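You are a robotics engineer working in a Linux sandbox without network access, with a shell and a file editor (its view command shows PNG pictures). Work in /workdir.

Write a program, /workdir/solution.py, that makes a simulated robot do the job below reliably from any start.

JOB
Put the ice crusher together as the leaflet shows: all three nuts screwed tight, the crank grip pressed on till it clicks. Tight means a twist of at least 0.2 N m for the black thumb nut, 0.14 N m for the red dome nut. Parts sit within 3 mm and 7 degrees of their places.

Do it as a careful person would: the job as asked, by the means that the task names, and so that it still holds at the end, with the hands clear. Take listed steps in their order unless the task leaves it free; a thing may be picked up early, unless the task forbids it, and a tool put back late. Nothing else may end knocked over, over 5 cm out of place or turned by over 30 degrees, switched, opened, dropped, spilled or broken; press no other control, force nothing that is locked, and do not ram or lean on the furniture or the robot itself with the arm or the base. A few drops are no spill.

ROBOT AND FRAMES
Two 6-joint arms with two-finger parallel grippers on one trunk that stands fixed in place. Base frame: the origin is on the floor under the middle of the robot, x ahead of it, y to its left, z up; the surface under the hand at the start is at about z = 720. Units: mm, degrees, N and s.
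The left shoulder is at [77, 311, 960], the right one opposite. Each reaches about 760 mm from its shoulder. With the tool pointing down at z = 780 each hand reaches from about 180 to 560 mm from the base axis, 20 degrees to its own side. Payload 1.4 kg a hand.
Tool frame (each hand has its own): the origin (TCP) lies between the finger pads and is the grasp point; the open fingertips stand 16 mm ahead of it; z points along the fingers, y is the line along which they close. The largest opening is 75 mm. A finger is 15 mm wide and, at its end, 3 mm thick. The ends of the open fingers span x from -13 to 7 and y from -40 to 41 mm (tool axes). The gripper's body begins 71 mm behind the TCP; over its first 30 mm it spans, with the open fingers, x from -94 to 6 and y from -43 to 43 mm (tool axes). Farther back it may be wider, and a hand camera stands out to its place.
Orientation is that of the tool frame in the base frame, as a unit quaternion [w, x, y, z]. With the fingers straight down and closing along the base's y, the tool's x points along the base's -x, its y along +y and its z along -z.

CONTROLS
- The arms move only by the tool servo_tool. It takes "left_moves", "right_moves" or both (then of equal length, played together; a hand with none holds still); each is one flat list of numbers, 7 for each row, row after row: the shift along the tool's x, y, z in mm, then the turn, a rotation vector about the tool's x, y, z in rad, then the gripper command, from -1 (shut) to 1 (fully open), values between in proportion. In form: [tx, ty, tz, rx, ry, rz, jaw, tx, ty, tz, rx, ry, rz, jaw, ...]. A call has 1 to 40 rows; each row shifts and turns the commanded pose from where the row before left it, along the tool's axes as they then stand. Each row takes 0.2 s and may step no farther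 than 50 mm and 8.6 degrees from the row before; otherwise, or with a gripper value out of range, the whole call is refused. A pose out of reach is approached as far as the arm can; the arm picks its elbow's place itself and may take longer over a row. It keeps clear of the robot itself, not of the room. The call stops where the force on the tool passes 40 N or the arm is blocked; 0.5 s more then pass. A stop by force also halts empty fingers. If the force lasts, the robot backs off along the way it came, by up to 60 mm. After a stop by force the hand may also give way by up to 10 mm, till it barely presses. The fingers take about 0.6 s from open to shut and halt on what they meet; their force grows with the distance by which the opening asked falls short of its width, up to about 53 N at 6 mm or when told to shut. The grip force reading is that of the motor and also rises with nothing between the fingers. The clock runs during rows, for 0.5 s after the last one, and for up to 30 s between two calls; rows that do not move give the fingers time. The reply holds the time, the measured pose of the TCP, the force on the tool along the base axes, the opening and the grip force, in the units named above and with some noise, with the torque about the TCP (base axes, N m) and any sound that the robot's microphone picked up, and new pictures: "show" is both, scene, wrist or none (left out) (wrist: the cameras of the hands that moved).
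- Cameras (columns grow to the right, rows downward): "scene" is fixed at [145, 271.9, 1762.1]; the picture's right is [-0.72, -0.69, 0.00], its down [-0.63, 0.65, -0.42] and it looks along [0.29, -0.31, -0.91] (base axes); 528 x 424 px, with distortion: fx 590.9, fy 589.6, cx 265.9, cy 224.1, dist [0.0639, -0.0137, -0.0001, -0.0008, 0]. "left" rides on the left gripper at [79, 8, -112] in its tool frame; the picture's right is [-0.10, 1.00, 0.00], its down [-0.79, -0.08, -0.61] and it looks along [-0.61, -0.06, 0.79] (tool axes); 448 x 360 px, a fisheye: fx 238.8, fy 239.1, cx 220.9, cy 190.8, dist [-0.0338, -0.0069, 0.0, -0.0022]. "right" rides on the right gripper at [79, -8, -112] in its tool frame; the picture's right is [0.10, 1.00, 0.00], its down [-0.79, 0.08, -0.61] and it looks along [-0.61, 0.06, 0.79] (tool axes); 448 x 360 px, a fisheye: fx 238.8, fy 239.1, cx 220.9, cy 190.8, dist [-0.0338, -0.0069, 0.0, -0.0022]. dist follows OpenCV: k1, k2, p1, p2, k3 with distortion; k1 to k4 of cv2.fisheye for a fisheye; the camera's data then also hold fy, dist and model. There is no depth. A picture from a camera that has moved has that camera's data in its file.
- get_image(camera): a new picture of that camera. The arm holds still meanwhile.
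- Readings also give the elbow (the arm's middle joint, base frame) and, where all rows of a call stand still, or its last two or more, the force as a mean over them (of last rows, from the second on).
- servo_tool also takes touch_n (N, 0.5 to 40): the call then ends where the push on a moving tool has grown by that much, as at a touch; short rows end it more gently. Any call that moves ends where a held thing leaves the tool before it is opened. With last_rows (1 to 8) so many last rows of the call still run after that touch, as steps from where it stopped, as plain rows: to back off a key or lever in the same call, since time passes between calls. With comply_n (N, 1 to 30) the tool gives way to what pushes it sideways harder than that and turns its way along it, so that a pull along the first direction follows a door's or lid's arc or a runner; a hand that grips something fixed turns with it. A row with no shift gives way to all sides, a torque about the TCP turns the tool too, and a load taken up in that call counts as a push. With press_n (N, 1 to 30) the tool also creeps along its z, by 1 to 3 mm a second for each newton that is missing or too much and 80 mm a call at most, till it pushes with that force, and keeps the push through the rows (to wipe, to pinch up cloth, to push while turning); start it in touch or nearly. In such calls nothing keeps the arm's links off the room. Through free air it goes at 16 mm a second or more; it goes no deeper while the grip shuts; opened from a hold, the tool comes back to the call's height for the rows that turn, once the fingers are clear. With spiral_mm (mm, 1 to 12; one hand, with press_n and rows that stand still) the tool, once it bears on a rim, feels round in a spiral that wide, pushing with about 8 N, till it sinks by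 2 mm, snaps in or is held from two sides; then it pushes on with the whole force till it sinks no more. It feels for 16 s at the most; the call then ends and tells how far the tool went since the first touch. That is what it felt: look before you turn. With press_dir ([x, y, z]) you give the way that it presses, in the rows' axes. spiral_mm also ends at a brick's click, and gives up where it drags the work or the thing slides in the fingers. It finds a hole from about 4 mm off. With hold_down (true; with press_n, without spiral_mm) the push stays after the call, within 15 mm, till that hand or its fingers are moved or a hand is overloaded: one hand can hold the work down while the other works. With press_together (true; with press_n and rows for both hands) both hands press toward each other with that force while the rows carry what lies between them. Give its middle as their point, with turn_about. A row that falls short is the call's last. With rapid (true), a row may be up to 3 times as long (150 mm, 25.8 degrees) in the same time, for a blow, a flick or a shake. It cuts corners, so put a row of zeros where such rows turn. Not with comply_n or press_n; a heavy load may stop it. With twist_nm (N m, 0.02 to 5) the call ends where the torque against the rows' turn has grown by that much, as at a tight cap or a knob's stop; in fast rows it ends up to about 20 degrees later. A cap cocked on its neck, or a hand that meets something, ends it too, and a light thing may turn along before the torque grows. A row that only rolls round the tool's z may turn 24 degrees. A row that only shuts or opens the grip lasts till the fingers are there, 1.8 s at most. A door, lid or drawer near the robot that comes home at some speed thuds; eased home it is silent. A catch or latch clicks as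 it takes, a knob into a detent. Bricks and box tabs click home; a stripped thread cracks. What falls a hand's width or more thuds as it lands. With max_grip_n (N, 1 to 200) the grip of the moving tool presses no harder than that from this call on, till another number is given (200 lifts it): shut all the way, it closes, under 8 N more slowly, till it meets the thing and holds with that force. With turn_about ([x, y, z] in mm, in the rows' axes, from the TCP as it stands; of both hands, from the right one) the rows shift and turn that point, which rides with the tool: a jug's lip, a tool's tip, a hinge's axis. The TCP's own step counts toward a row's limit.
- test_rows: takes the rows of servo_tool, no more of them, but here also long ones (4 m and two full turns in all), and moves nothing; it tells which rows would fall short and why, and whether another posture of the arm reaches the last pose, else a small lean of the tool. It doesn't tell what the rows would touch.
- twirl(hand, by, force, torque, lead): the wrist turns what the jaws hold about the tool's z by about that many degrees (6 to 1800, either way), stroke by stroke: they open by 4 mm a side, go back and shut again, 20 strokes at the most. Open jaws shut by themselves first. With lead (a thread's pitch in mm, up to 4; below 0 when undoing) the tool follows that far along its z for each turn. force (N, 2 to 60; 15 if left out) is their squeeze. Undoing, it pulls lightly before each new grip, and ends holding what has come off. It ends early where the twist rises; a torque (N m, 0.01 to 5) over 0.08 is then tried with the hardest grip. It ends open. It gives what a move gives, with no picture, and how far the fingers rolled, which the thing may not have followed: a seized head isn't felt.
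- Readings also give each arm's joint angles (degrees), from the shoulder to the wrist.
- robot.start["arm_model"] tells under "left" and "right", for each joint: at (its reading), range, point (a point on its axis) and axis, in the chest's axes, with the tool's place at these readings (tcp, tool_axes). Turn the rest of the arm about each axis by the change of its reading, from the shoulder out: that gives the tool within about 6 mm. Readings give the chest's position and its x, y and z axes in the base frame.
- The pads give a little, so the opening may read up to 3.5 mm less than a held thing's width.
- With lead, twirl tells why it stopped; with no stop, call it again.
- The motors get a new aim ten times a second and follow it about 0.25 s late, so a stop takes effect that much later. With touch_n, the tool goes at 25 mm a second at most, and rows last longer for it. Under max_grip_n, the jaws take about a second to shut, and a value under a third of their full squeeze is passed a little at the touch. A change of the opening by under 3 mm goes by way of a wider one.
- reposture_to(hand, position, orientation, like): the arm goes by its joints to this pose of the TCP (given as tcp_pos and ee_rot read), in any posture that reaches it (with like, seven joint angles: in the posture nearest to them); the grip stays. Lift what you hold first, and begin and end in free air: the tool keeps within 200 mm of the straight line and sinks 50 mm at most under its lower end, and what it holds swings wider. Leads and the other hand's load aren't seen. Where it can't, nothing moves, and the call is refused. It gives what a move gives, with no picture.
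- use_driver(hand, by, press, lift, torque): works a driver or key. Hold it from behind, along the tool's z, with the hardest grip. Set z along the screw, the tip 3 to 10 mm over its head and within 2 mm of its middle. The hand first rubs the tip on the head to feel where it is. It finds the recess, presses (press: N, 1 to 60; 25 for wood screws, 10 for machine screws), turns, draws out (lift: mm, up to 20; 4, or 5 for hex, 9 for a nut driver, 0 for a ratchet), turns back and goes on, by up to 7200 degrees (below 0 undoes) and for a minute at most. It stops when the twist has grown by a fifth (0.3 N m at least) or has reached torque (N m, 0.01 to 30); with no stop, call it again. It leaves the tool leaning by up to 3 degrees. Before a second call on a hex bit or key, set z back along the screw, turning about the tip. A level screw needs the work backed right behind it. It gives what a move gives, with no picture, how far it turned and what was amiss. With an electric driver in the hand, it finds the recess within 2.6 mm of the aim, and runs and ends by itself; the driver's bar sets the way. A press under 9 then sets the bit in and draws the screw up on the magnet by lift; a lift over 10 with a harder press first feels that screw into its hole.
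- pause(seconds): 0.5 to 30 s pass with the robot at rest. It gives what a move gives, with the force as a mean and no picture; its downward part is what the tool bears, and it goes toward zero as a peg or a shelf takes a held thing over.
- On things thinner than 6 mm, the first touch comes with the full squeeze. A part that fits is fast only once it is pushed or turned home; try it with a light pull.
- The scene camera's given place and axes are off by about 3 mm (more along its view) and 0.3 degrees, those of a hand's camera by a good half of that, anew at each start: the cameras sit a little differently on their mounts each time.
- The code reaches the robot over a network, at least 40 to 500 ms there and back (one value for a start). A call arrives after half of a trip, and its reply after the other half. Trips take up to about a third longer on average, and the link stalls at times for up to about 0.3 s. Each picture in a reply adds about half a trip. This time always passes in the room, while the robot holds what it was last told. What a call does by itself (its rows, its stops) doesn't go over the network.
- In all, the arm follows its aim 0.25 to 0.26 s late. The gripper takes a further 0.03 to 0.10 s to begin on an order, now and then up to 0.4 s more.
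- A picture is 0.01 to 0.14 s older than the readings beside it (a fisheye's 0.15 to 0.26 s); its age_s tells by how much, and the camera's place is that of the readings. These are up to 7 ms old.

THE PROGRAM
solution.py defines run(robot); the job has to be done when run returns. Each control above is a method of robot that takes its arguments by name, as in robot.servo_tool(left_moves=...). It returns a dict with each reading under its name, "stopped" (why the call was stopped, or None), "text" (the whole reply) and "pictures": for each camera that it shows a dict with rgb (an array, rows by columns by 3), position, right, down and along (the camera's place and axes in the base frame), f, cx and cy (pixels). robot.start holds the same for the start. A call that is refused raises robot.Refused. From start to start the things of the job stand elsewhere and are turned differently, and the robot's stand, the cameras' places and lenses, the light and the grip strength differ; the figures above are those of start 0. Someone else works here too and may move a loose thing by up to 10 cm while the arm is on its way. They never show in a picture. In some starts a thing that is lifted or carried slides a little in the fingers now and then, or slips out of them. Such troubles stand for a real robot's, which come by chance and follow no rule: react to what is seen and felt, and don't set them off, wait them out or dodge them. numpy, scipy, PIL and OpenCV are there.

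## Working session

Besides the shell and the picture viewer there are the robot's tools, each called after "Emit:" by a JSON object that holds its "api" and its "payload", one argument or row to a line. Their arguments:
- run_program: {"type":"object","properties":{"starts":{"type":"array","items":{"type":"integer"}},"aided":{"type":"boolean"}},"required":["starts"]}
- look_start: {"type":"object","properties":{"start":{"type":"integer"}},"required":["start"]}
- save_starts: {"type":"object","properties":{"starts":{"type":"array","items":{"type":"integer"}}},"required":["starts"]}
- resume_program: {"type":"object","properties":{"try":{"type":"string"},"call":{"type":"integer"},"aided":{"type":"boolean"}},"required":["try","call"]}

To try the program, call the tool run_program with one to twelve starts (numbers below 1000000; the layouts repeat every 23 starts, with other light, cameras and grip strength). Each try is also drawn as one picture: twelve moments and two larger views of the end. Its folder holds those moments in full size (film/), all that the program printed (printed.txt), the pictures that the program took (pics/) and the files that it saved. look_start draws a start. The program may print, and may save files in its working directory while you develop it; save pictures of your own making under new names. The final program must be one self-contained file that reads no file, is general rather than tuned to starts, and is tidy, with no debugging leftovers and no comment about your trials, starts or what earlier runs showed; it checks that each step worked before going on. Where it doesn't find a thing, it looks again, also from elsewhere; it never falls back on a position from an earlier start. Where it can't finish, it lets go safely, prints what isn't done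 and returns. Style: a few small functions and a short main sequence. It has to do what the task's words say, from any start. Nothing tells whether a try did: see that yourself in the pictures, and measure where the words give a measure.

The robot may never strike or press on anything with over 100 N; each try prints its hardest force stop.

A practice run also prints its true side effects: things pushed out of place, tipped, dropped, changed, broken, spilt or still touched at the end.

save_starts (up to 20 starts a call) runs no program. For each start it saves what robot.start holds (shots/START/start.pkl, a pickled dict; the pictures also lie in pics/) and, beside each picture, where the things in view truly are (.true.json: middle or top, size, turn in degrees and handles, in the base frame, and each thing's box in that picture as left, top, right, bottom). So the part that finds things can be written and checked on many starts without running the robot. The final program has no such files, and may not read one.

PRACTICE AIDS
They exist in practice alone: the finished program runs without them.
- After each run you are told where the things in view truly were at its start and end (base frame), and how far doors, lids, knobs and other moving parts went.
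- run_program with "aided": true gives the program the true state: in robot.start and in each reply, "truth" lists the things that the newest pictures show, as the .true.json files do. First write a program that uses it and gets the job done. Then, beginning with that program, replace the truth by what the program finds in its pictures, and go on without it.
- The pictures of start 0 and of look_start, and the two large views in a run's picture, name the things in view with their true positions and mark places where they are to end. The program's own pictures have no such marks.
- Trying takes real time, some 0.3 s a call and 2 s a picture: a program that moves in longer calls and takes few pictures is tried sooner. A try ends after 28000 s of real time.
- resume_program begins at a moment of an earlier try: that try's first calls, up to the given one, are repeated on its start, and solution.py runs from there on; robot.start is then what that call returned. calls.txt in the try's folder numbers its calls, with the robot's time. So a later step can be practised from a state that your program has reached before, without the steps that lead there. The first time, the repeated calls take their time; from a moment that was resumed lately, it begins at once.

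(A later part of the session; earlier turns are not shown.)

View /workdir/tmp/m0.png

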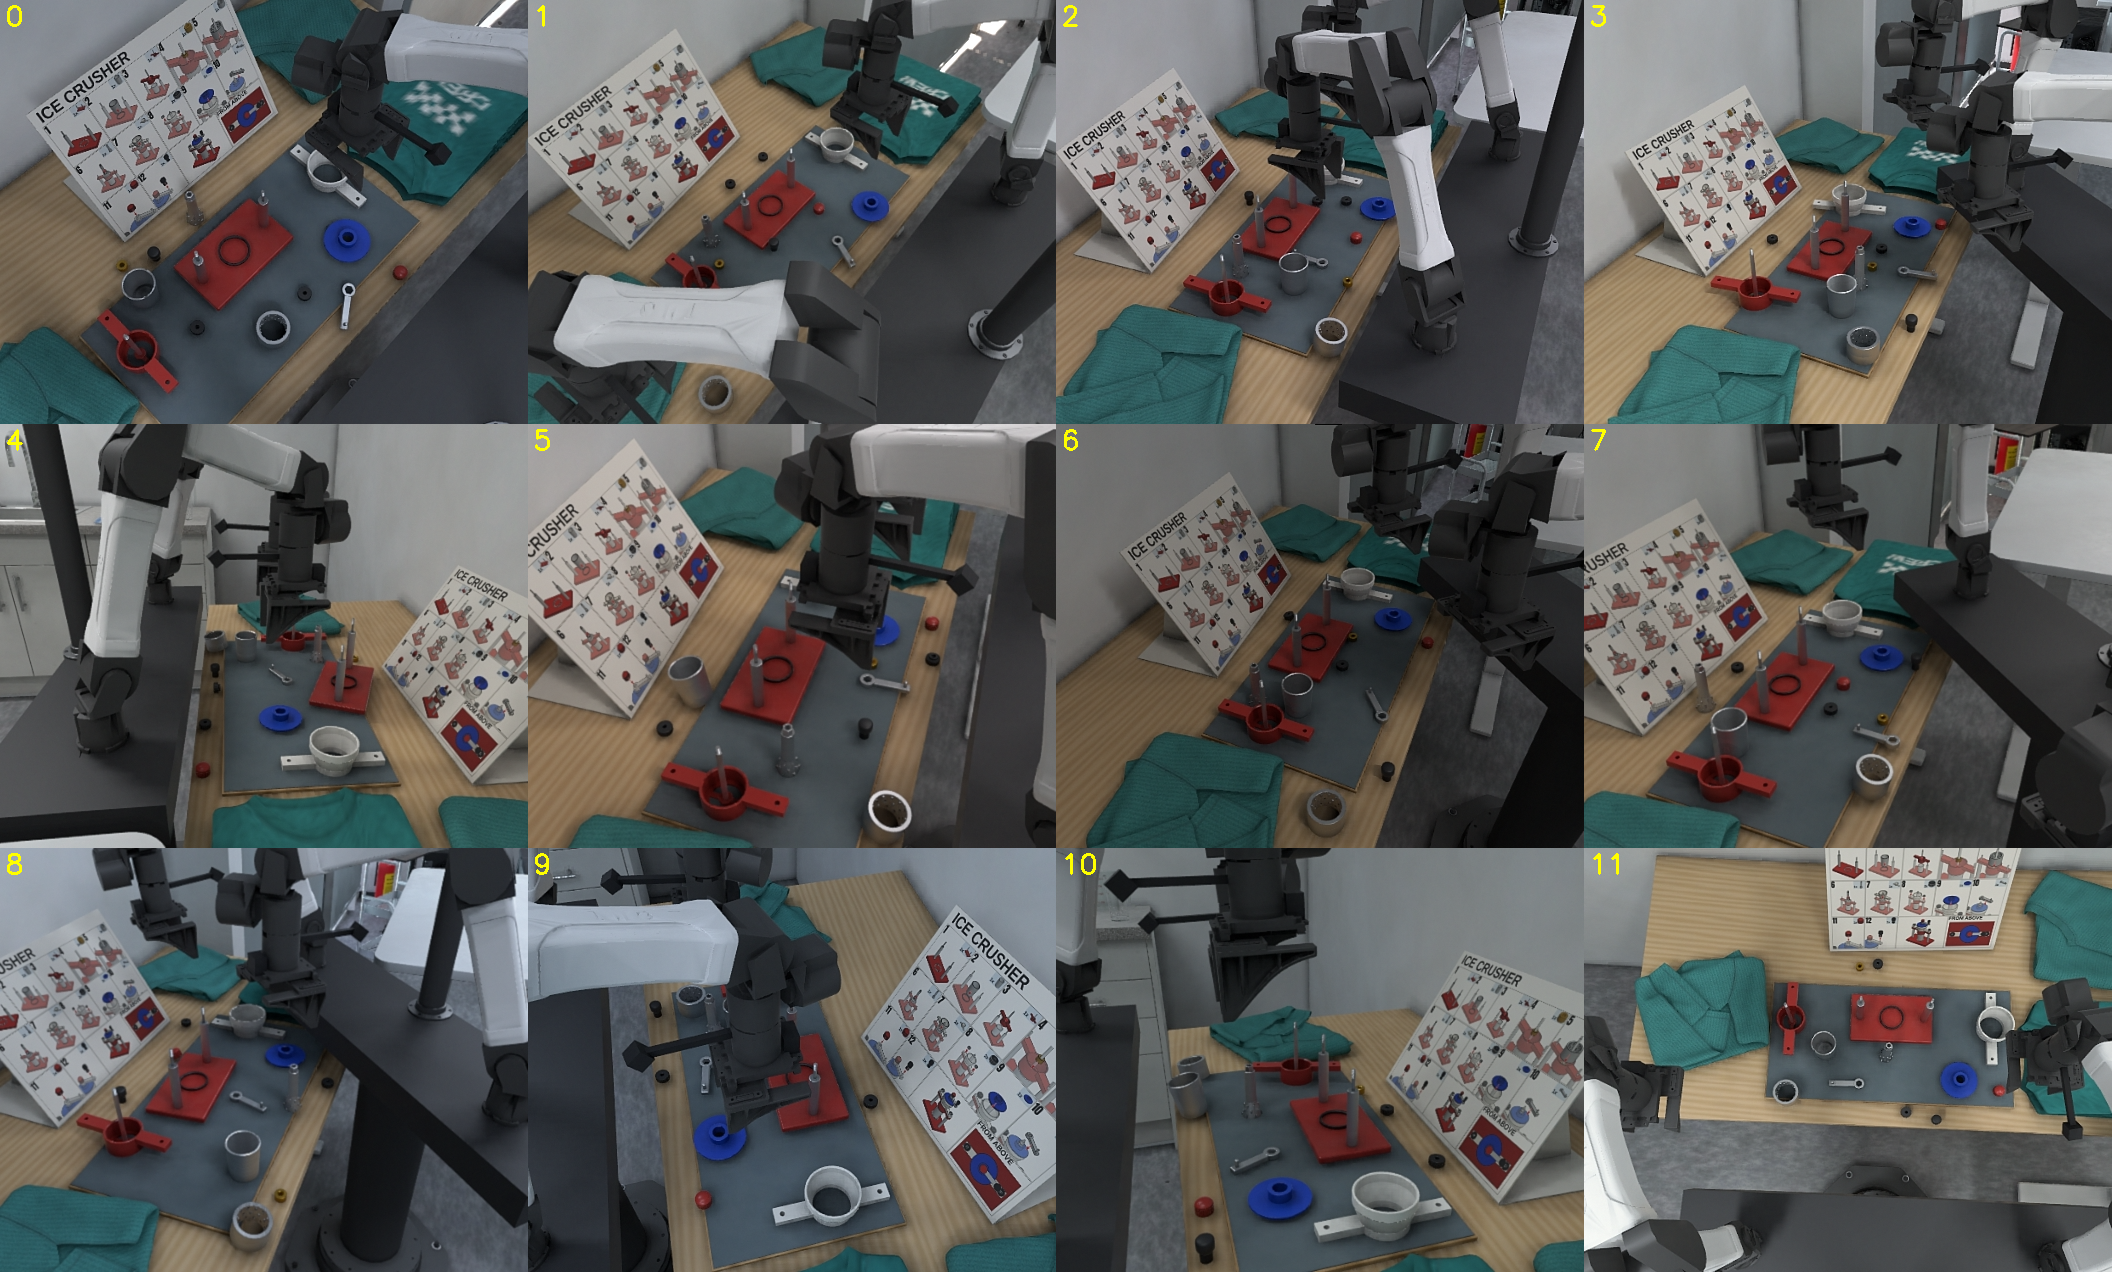

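View /workdir/tmp/m1.png

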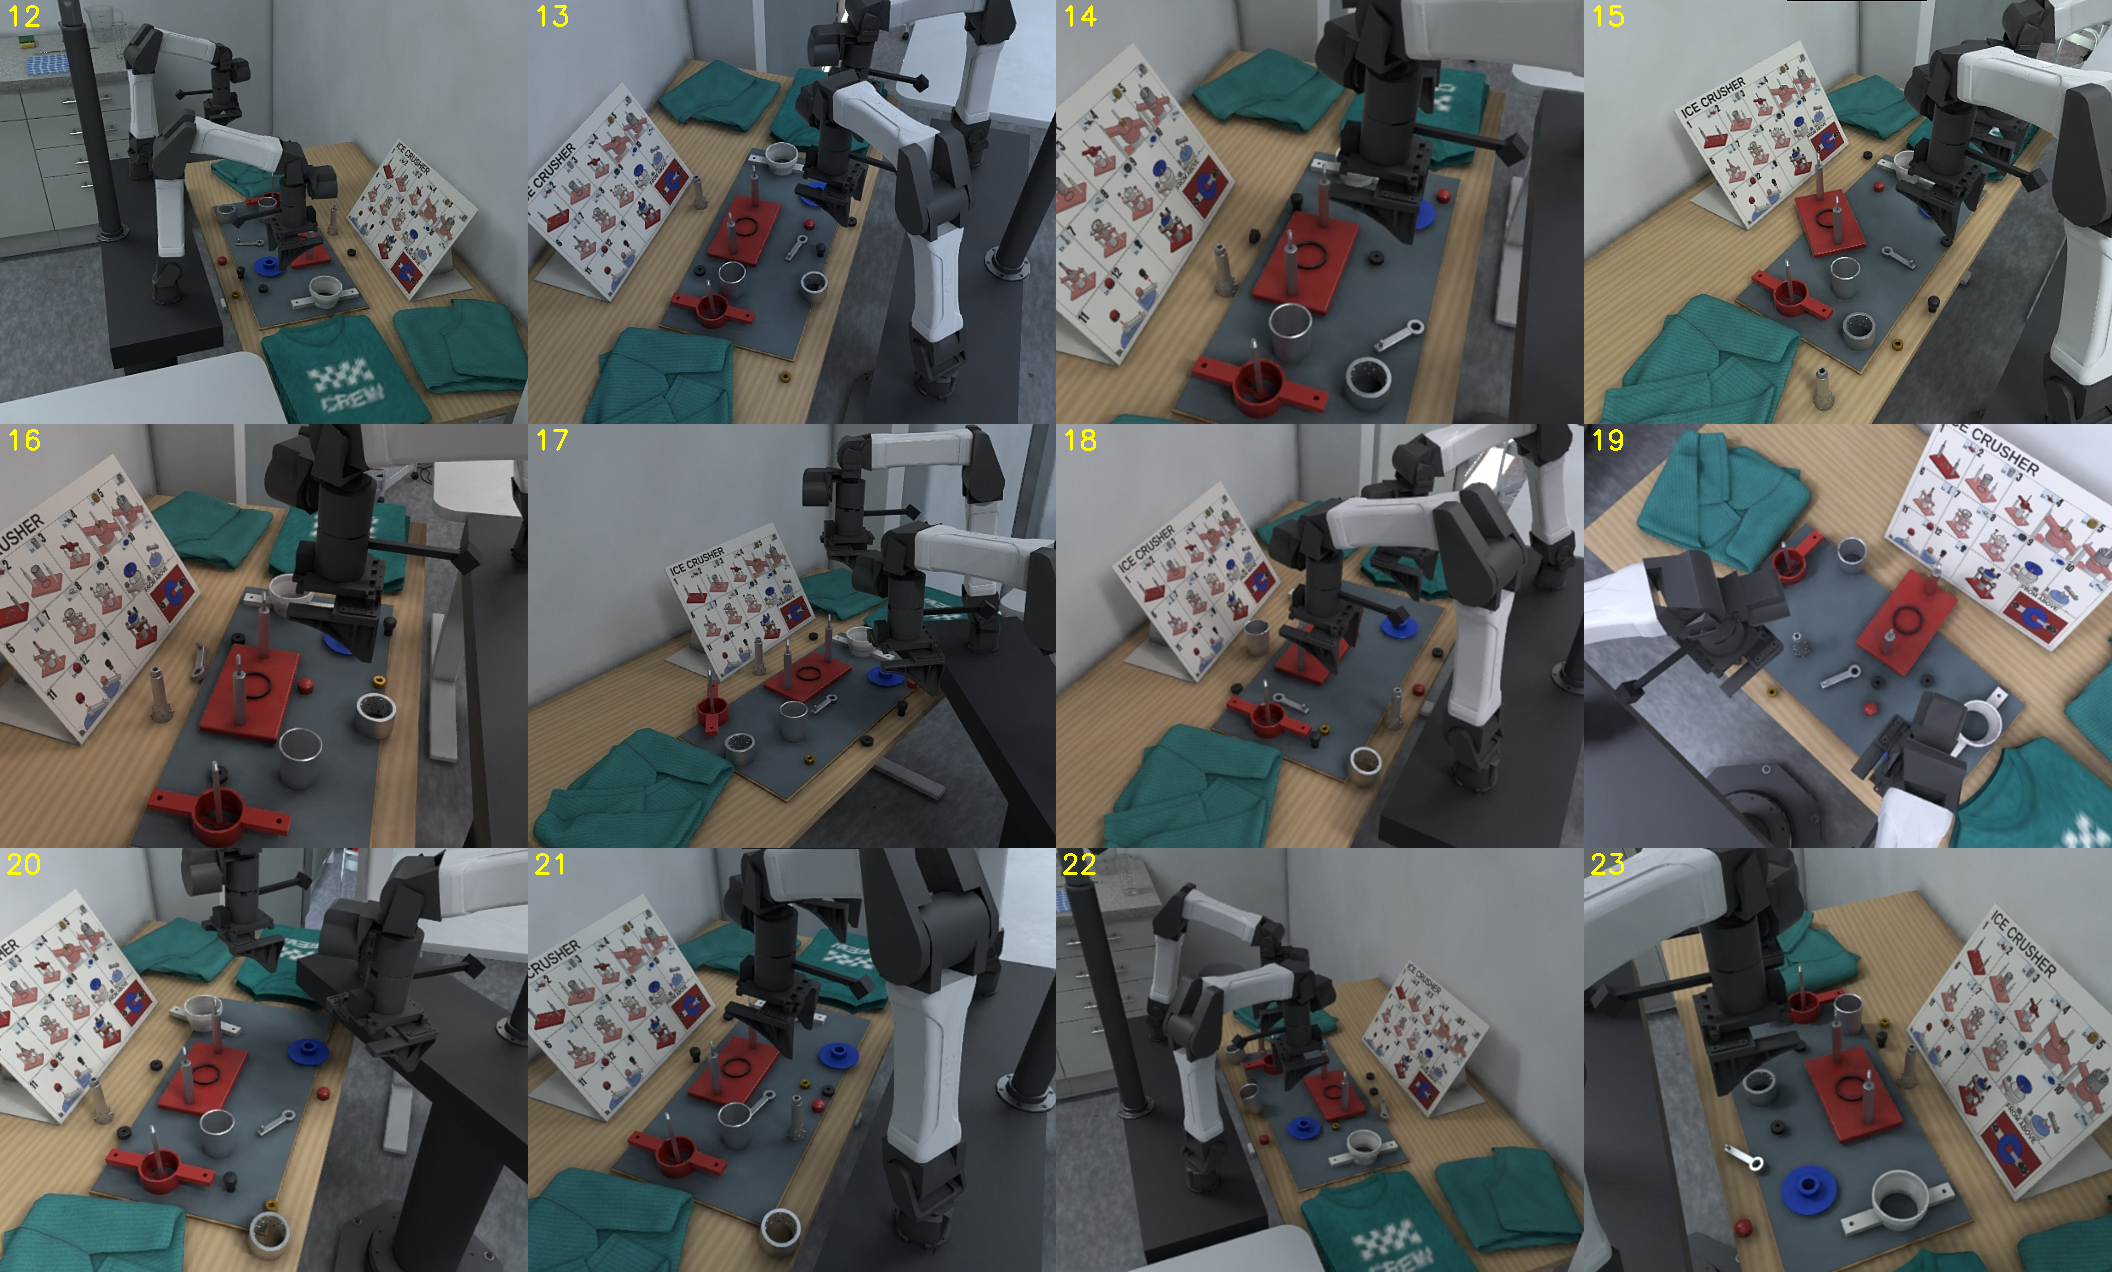

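```bash
cd /workdir; cat > dev/probe_head.py <<'EOF'
import time, os, pickle
import numpy as np
from scipy.spatial.transform import Rotation as Rot

def rot(v): return Rot.from_rotvec(v).as_matrix()
def quat(q): return Rot.from_quat([q[1], q[2], q[3], q[0]]).as_matrix()
DOWN = np.diag([-1., 1., -1.])
def tool(yaw=0, pitch=0):
    return rot([0, 0, np.radians(yaw)]) @ rot([0, -np.radians(pitch), 0]) @ DOWN
LOG = []
class Arm:
    def __init__(s, robot, side):
        s.r, s.side = robot, side
        s.read(robot.start); s.cp, s.cR = s.p.copy(), s.R.copy(); s.jaw = 1
    def read(s, rep):
        s.rep = rep
        s.p = np.array(rep[s.side + '_tcp_pos']); s.R = quat(rep[s.side + '_ee_rot'])
    def rows(s, p, R, step=30, astep=7, jaw=None):
        if jaw is not None: s.jaw = jaw
        w = Rot.from_matrix(s.cR.T @ R).as_rotvec()
        n = int(max(1, np.ceil(np.linalg.norm(p - s.cp) / step), np.ceil(np.degrees(np.linalg.norm(w)) / astep)))
        out = []; Rk = s.cR
        for k in range(n):
            out += list(Rk.T @ (p - s.cp) / n) + list(w / n) + [s.jaw]; Rk = Rk @ rot(w / n)
        return [float(x) for x in out]
    def go(s, p, R, show=None, step=30, jaw=None, **kw):
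        p = np.array(p, float)
        rows = s.rows(p, R, step, jaw=jaw)
        t = time.time()
        if show: kw['show'] = show
        rep = s.r.servo_tool(**{s.side + '_moves': rows}, **kw)
        s.cp, s.cR = p, R; s.read(rep); LOG.append(rep)
        print(s.side, 'rows', len(rows) // 7, 'real %.1f' % (time.time() - t), 't', rep['time_s'], 'err', np.round(s.p - p, 1), np.round(np.degrees(Rot.from_matrix(s.R @ R.T).as_rotvec()), 1), 'F', rep[s.side + '_contact_force'], rep['stopped'])
        return rep
def snap(robot, cam):
    t = time.time(); rep = robot.get_image(camera=cam); LOG.append(rep); print('pic', cam, '%.1f' % (time.time() - t)); return rep
EOF
cat dev/probe_head.py > solution.py; cat >> solution.py <<'EOF'
def run(robot):
    print([m for m in dir(robot) if not m.startswith('_')], os.getcwd(), os.cpu_count())
    L, R = Arm(robot, 'left'), Arm(robot, 'right')
    LOG.append(robot.start)
    rep = R.go([350, -150, 950], tool(20, 0), show='both'); print(rep['text']); print(rep.keys())
    rep = R.go([350, -150, 950], tool(20, 0)); print(rep['text'])
    rep = R.go([351, -150, 950], tool(20, 0))
    rep = R.go([352, -150, 950], tool(20, 0))
    rep = R.go([353, -150, 950], tool(20, 0))
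    rep = R.go([354, -150, 950], tool(20, 0))
    rep = R.go([355, -150, 950], tool(20, 0))
    rep = R.go([358, -150, 950], tool(20, 0))
    rep = R.go([355, -150, 950], tool(20, 0))
    rep = R.go([350, -150, 950], tool(20, 0))
    print(robot.test_rows(right_moves=R.rows(np.array([482., 14, 950]), tool(36, 0)))['text'])
    print(robot.test_rows(right_moves=R.rows(np.array([482., 14, 950]), tool(36, 0))))
    for p, o in (([480, -100, 980], tool(10, 30)), ([560, -60, 960], tool(10, 40)), ([580, 0, 930], tool(20, 40)), ([400, -100, 980], tool(20, 0))):
        R.go(p, o); snap(robot, 'right')
    rep = snap(robot, 'scene'); print(rep['text']); print(rep.keys())
    pickle.dump(LOG, open('log.pkl', 'wb'))
EOF
```

```text
(no output)
```

Emit:
{"api": "run_program", "payload": {
  "starts": [0],
  "aided": true
}}

```text
start 0: the program ran to its end; ended at 19 s after 21 calls; force stops 0; side effects: none; picture: runs/003_start0/film.png
truly, at the start (base frame, mm): crusher stand middle [482.0, 14.0, 803.0], turned -90.0 degrees; steel catch cup middle [540.0, 184.0, 763.0], turned 3.0 degrees; red mill housing middle [467.0, 259.0, 792.0], turned 0.0 degrees; brass bush middle [618.0, 175.0, 726.0], turned -36.0 degrees; toothed ring middle [326.0, 73.0, 748.0], turned 4.0 degrees; toothed rotor middle [596.0, 11.0, 769.0], turned -100.0 degrees; white hopper middle [467.0, -231.0, 754.0], turned 0.0 degrees; blue hopper lid middle [347.0, -151.0, 741.0], turned 180.0 degrees; crank arm middle [263.0, -52.0, 738.0], turned 124.0 degrees; black thumb nut middle [333.0, -17.0, 736.0], turned -151.0 degrees; black thumb nut middle [427.0, 160.0, 736.0], turned 49.0 degrees; red dome nut middle [236.0, -173.0, 730.0], turned 64.0 degrees; black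 crank grip middle [587.0, 120.0, 737.0], turned -174.0 degrees; crusher parts board middle [422.0, 14.0, 724.0], turned -90.0 degrees; teal t-shirt middle [490.0, 478.0, 734.0]; folded teal t-shirt middle [402.0, -485.0, 749.0], turned 1.0 degrees
truly, at the end (base frame, mm): crusher stand middle [482.0, 14.0, 803.0], turned -90.0 degrees; steel catch cup middle [540.0, 184.0, 763.0], turned 3.0 degrees; red mill housing middle [467.0, 259.0, 792.0], turned 0.0 degrees; brass bush middle [618.0, 175.0, 726.0], turned -36.0 degrees; toothed ring middle [326.0, 73.0, 748.0], turned 4.0 degrees; toothed rotor middle [596.0, 11.0, 769.0], turned -100.0 degrees; white hopper middle [467.0, -231.0, 754.0], turned 0.0 degrees; blue hopper lid middle [347.0, -151.0, 741.0], turned 180.0 degrees; crank arm middle [263.0, -52.0, 738.0], turned 124.0 degrees; black thumb nut middle [333.0, -17.0, 736.0], turned -151.0 degrees; black thumb nut middle [427.0, 160.0, 736.0], turned 49.0 degrees; red dome nut middle [236.0, -173.0, 730.0], turned 64.0 degrees; black crank grip middle [587.0, 120.0, 737.0], turned -174.0 degrees; crusher parts board middle [422.0, 14.0, 724.0], turned -90.0 degrees; leaflet middle [746.0, -70.0, 853.0], turned -91.0 degrees; teal t-shirt middle [490.0, 478.0, 734.0]
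0, 126.0], 'yaw': 0.0, 'tilt': 0, 'foot_top_z': [729.0, 855.0]}, {'name': 'brass bush', 'centre': [618.0, 175.0, 726.0], 'size': [20.0, 20.0, 12.0], 'yaw': -36.0, 'tilt': 0, 'foot_top_z': [720.0, 732.0]}, {'name': 'toothed ring', 'centre': [326.0, 73.0, 748.0], 'size': [59.0, 59.0, 39.0], 'yaw': 4.0, 'tilt': 0, 'foot_top_z': [729.0, 768.0]}, {'name': 'toothed rotor', 'centre': [596.0, 11.0, 769.0], 'size': [34.0, 34.0, 98.0], 'yaw': -100.0, 'tilt': 0, 'foot_top_z': [720.0, 818.0]}, {'name': 'white hopper', 'centre': [467.0, -231.0, 754.0], 'size': [182.0, 85.0, 50.0], 'yaw': 0.0, 'tilt': 0, 'foot_top_z': [729.0, 779.0]}, {'name': 'blue hopper lid', 'centre': [347.0, -151.0, 741.0], 'size': [88.0, 88.0, 24.0], 'yaw': 180.0, 'tilt': 0, 'foot_top_z': [729.0, 753.0]}, {'name': 'crank arm', 'centre': [263.0, -52.0, 738.0], 'size': [83.0, 26.0, 22.0], 'yaw': 124.0, 'tilt': 14, 'foot_top_z': [719.0, 757.0]}, {'name': 'black thumb nut', 'centre': [333.0, -17.0, 736.0], 'size': [25.0, 25.0, 15.0], 'yaw': -151.0, 'tilt': 0, 'foot_top_z': [729.0, 744.0]}, {'name': 'black thumb nut', 'centre': [427.0, 160.0, 736.0], 'size': [25.0, 25.0, 15.0], 'yaw': 49.0, 'tilt': 0, 'foot_top_z': [729.0, 744.0]}, {'name': 'red dome nut', 'centre': [236.0, -173.0, 730.0], 'size': [25.0, 25.0, 20.0], 'yaw': 64.0, 'tilt': 0, 'foot_top_z': [720.0, 740.0]}, {'name': 'black crank grip', 'centre': [587.0, 120.0, 737.0], 'size': [23.0, 23.0, 34.0], 'yaw': -174.0, 'tilt': 0, 'foot_top_z': [720.0, 754.0]}, {'name': 'crusher parts board', 'centre': [422.0, 14.0, 724.0], 'size': [600.0, 300.0, 9.0], 'yaw': -90.0, 'tilt': 0, 'foot_top_z': [720.0, 729.0]}, {'name': 'teal t-shirt', 'centre': [490.0, 478.0, 734.0], 'corners': [[404.0, 314.0, 736.0], [625.0, 344.0, 735.0], [540.0, 645.0, 739.0], [321.0, 562.0, 731.0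]], 'top_z': 763.0}, {'name': 'folded teal t-shirt', 'centre': [402.0, -485.0, 749.0], 'size': [286.0, 372.0, 20.0], 'yaw': 1.0, 'tilt': 0, 'foot_top_z': [740.0, 759.0]}], 'pictures': {}}
right rows 5 real 1.3 t 12.3 err [-8.9 -5.7  0.7] [-0.1  1.6  0.8] F [-5.8, -5.3, -3.8] None
pic right 1.3
right rows 4 real 1.3 t 14.3 err [-6.7 -3.7  2.1] [ 0.5  1.4 -0. ] F [-7.7, -4.9, -3.1] None
pic right 1.0
right rows 3 real 0.9 t 16.0 err [ 2.1 -3.2  6.8] [ 0.5 -1.2 -1.4] F [-10.7, -6.5, -2.5] None
pic right 1.0
right rows 8 real 1.4 t 18.7 err [ 21.7  12.9 -12.8] [ 1.4 -4.6  0.6] F [7.1, 4.8, 2.0] None
pic right 1.1
pic scene 0.9
taken
dict_keys(['stopped', 'text', 'taken', 'truth', 'pictures'])
```

```bash
cd /workdir; ls -R runs/003_start0 | head -70; cut -c1-700 runs/003_start0/printed.txt | head -90; cat runs/003_start0/calls.txt | cut -c1-200
```

```text
runs/003_start0:
calls.txt
film
film.png
log.pkl
pics
printed.txt
solution.py

runs/003_start0/film:
00_0s.png
01_1s.png
02_1s.png
03_6s.png
04_6s.png
05_12s.png
06_12s.png
07_19s.png
08_19s.png
09_19s.png
10_19s.png
11_19s.png

runs/003_start0/pics:
000_left.json
000_left.png
000_right.json
000_right.png
000_scene.json
000_scene.png
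001_right.json
001_right.png
001_scene.json
001_scene.png
016_right.json
016_right.png
018_right.json
018_right.png
020_right.json
020_right.png
023_right.json
023_right.png
024_scene.json
024_scene.png
['Refused', 'start'] /workdir/runs/003_start0 2
right rows 3 real 2.1 t 1.2 err [-3.1 -0.6  1.5] [ 0.7  0.2 -1.7] F [-7.6, -3.5, -2.8] None
time_s: 1.2
left_tcp_pos: [259.2, 465.9, 1014.6]
left_ee_rot: [0.001, -0.004, 1.0, 0.003]
left_contact_force: [0.1, 0.8, 0.4]
left_moment: [0.02, -0.03, 0.0]
left_width: 74.9
left_grip_force: 0.1
left_joint angles: [-34.3, 5.1, 0.0, 91.4, 83.3, 90.2, -33.7]
left_elbow: [95.6, 324.1, 1222.9]
right_tcp_pos: [346.9, -150.6, 951.5]
right_ee_rot: [-0.001, -0.159, 0.987, 0.006]
right_contact_force: [-7.6, -3.5, -2.8]
right_moment: [0.06, 0.02, -0.02]
right_width: 75.1
right_grip_force: 0.1
right_joint angles: [26.1, 21.0, 0.0, 86.1, 72.8, 89.3, 7.8]
right_elbow: [162.8, -252.7, 1204.2]
right joints allow a turn about the tool's z of: [110.0, -130.0]
chest position: [-0.1, 0.0, 960.0]
chest axes: [[1.0, 0.0, 0.0], [0.0, 1.0, 0.0], [0.0, 0.0, 1.0]]
dict_keys(['stopped', 'text', 'time_s', 'left_tcp_pos', 'left_ee_rot', 'left_contact_force', 'left_moment', 'left_width', 'left_grip_force', 'left_joint angles', 'left_elbow', 'right_tcp_pos', 'right_ee_rot', 'right_contact_force', 'right_moment', 'right_width', 'right_grip_force', 'right_joint angles', 'right_elbow', "right joints allow a turn about the tool's z of", 'chest position', 'chest axes', 'truth', 'pictures'])
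right rows 1 real 0.7 t 2.4 err [-2.8 -1.1  1.5] [ 0.7  0.1 -0.7] F [-7.2, -3.7, -2.4] None
time_s: 2.4
left_tcp_pos: [259.2, 465.9, 1014.6]
left_ee_rot: [0.001, -0.004, 1.0, 0.003]
left_contact_force: [0.5, -0.2, -1.3]
left_mean force: [0.05, -0.49, 0.21]
left_moment: [-0.02, 0.01, 0.02]
left_width: 74.9
left_grip_force: 0.0
left_joint angles: [-34.3, 5.1, 0.0, 91.4, 83.3, 90.2, -33.7]
left_elbow: [95.6, 324.1, 1222.9]
right_tcp_pos: [347.2, -151.1, 951.5]
right_ee_rot: [0.0, -0.168, 0.986, 0.006]
right_contact_force: [-7.2, -3.7, -2.4]
right_mean force: [-6.1, -3.5, -2.25]
right_moment: [0.03, 0.05, -0.05]
right_width: 75.1
right_grip_force: 0.1
right_joint angles: [26.1, 21.0, 0.0, 86.0, 72.8, 89.3, 6.8]
right_elbow: [160.1, -247.9, 1203.7]
right joints allow a turn about the tool's z of: [110.0, -130.0]
chest position: [-0.1, 0.0, 960.0]
chest axes: [[1.0, 0.0, 0.0], [0.0, 1.0, 0.0], [0.0, 0.0, 1.0]]
right rows 1 real 0.7 t 3.4 err [-2.5 -0.7  2.3] [ 0.7 -0.1 -0.7] F [-6.9, -3.3, -2.4] None
right rows 1 real 0.8 t 4.4 err [-2.3 -0.1  1.9] [ 0.7 -0.1 -0.5] F [-6.4, -3.4, -2.7] None
right rows 1 real 0.7 t 5.4 err [-2.9  0.   1.8] [ 0.7 -0.1 -0.5] F [-5.3, -2.7, -1.9] None
right rows 1 real 0.6 t 6.3 err [-3.8 -0.4  2.3] [ 0.7 -0.1 -0.5] F [-6.8, -3.2, -2.4] None
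right rows 1 real 0.9 t 7.2 err [-3.6  0.2  2. ] [ 0.8 -0.1 -0.5] F [-5.9, -3.1, -3.0] None
right rows 1 real 0.7 t 8.2 err [-3.4  1.   1.5] [ 0.8 -0.1 -0.5] F [-6.3, -3.4, -2.6] None
right rows 1 real 0.8 t 9.1 err [-0.5  1.6  2. ] [ 0.9 -0.2 -0.4] F [-1.7, -1.4, -0.1] None
right rows 1 real 0.7 t 10.1 err [2.1 1.4 0.3] [ 0.7  0.2 -0.4] F [4.6, 0.8, 1.9] None
right hand would fall short: row 4, 5, 6, 7, 8 (row 4: joint 4 at its end (1 is at the shoulder); short by 6.0 mm and 0.0 degrees; no clear posture reaches the last pose from here; it does with the tool turned by [30.0, -5.0, 0.0] degrees about the base axes)
{'stopped': None, 'text': 'right hand would fall short: row 4, 5, 6, 7, 8 (row 4: joint 4 at its end (1 is at the shoulder); short by 6.0 mm and 0.0 degrees; no clear posture reaches the last pose from here; it does with the tool turned by [30.0, -5.0, 0.0] degrees about the base axes)', 'right hand would fall short': 'row 4, 5, 6, 7, 8 (row 4: joint 4 at its end (1 is at the shoulder); short by 6.0 mm and 0.0 degrees; no clear posture reaches the last pose from here; it does with the tool turned by [30.0, -5.0, 0.0] degrees about the base axes)', 'truth': [{'name': 'crusher stand', 'centre': [482.0, 14.0, 803.0], 'size': [200.0, 120.0, 147.0], 'yaw': -90.0, 'tilt': 0, 'foot_top_z': [729.0, 
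right rows 5 real 1.3 t 12.3 err [-8.9 -5.7  0.7] [-0.1  1.6  0.8] F [-5.8, -5.3, -3.8] None
pic right 1.3
right rows 4 real 1.3 t 14.3 err [-6.7 -3.7  2.1] [ 0.5  1.4 -0. ] F [-7.7, -4.9, -3.1] None
pic right 1.0
right rows 3 real 0.9 t 16.0 err [ 2.1 -3.2  6.8] [ 0.5 -1.2 -1.4] F [-10.7, -6.5, -2.5] None
pic right 1.0
right rows 8 real 1.4 t 18.7 err [ 21.7  12.9 -12.8] [ 1.4 -4.6  0.6] F [7.1, 4.8, 2.0] None
pic right 1.1
pic scene 0.9
taken
dict_keys(['stopped', 'text', 'taken', 'truth', 'pictures'])
1 1.2 s servo_tool
2 2.4 s servo_tool
3 3.4 s servo_tool
4 4.4 s servo_tool
5 5.4 s servo_tool
6 6.3 s servo_tool
7 7.2 s servo_tool
8 8.2 s servo_tool
9 9.1 s servo_tool
10 10.1 s servo_tool
11 10.3 s test_rows
12 10.6 s test_rows
13 12.3 s servo_tool
14 12.6 s get_image
15 14.3 s servo_tool
16 14.5 s get_image
17 16.0 s servo_tool
18 16.2 s get_image
19 18.7 s servo_tool
20 18.9 s get_image
21 19.2 s get_image
```

View /workdir/runs/003_start0/film.png

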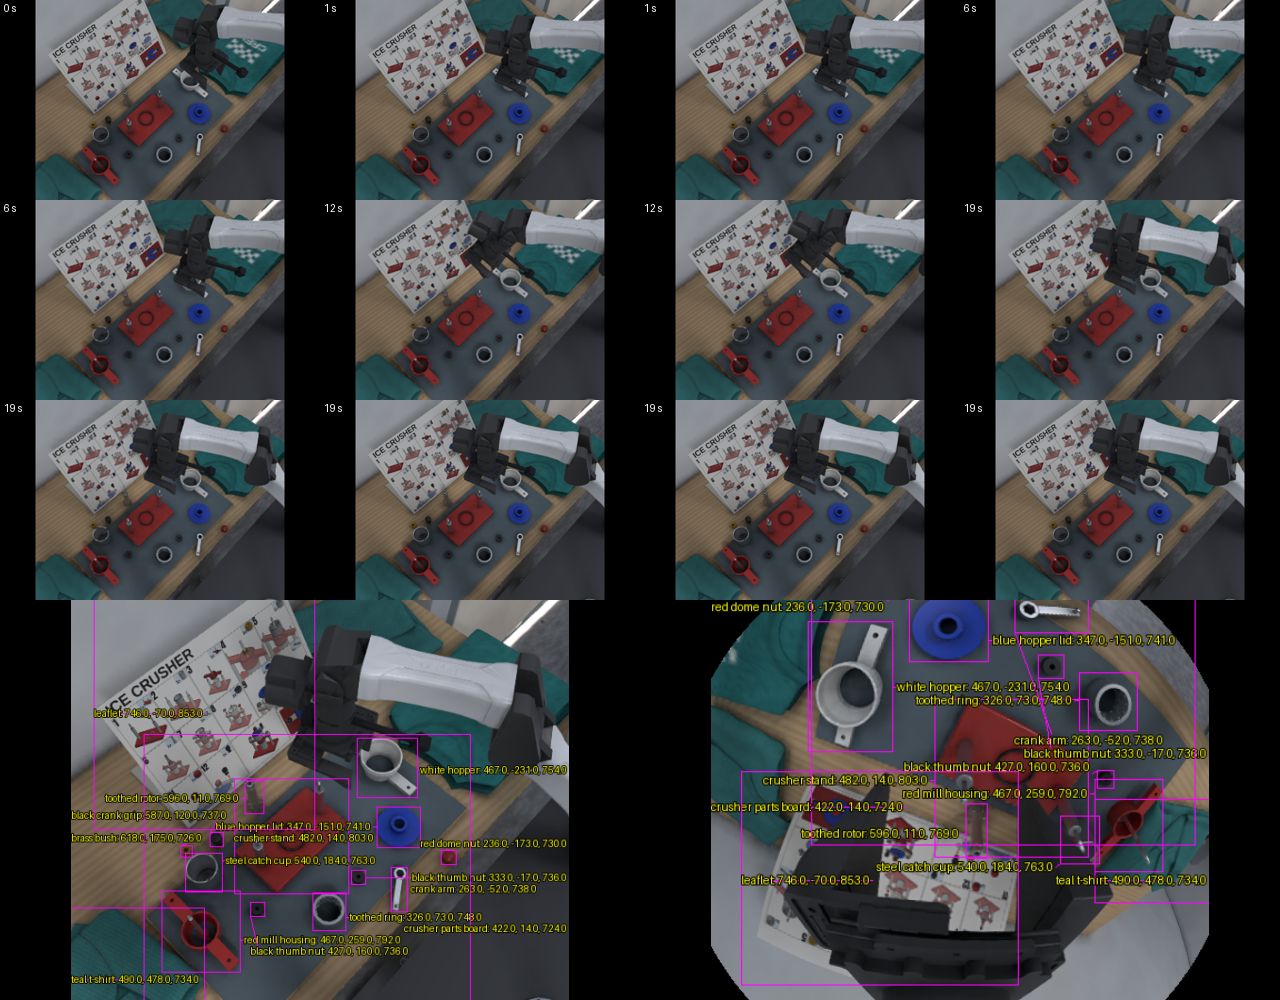

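```bash
cd /workdir; cat > dev/mont.py <<'EOF'
import sys, cv2, numpy as np, os
def mont(files, out='/workdir/tmp/m.png', cols=2, s=2.0, crop=None, gamma=0.8):
    ims=[]
    for f in files:
        im=cv2.imread(f) if isinstance(f,str) else f
        if crop: im=im[crop[1]:crop[3],crop[0]:crop[2]]
        im=cv2.resize(im,None,fx=s,fy=s,interpolation=cv2.INTER_CUBIC)
        im=(255*(im/255.)**gamma).astype(np.uint8)
        if isinstance(f,str): cv2.putText(im,os.path.basename(f)[:-4],(4,16),0,0.55,(0,255,255),1)
        ims.append(im)
    h=max(i.shape[0] for i in ims); w=max(i.shape[1] for i in ims)
    ims=[cv2.copyMakeBorder(i,0,h-i.shape[0],0,w-i.shape[1],0) for i in ims]
    while len(ims)%cols: ims.append(ims[0]*0)
    cv2.imwrite(out,np.vstack([np.hstack(ims[j:j+cols]) for j in range(0,len(ims),cols)]))
if __name__=='__main__':
    a=sys.argv[1:]
    kw={}
    while '=' in a[0]:
        k,v=a.pop(0).split('='); kw[k]=eval(v) if k!='out' else v
    mont(a,**kw)
EOF
python3 dev/mont.py runs/003_start0/pics/0{16,18,20,23}_right.png
```

```text
(no output)
```

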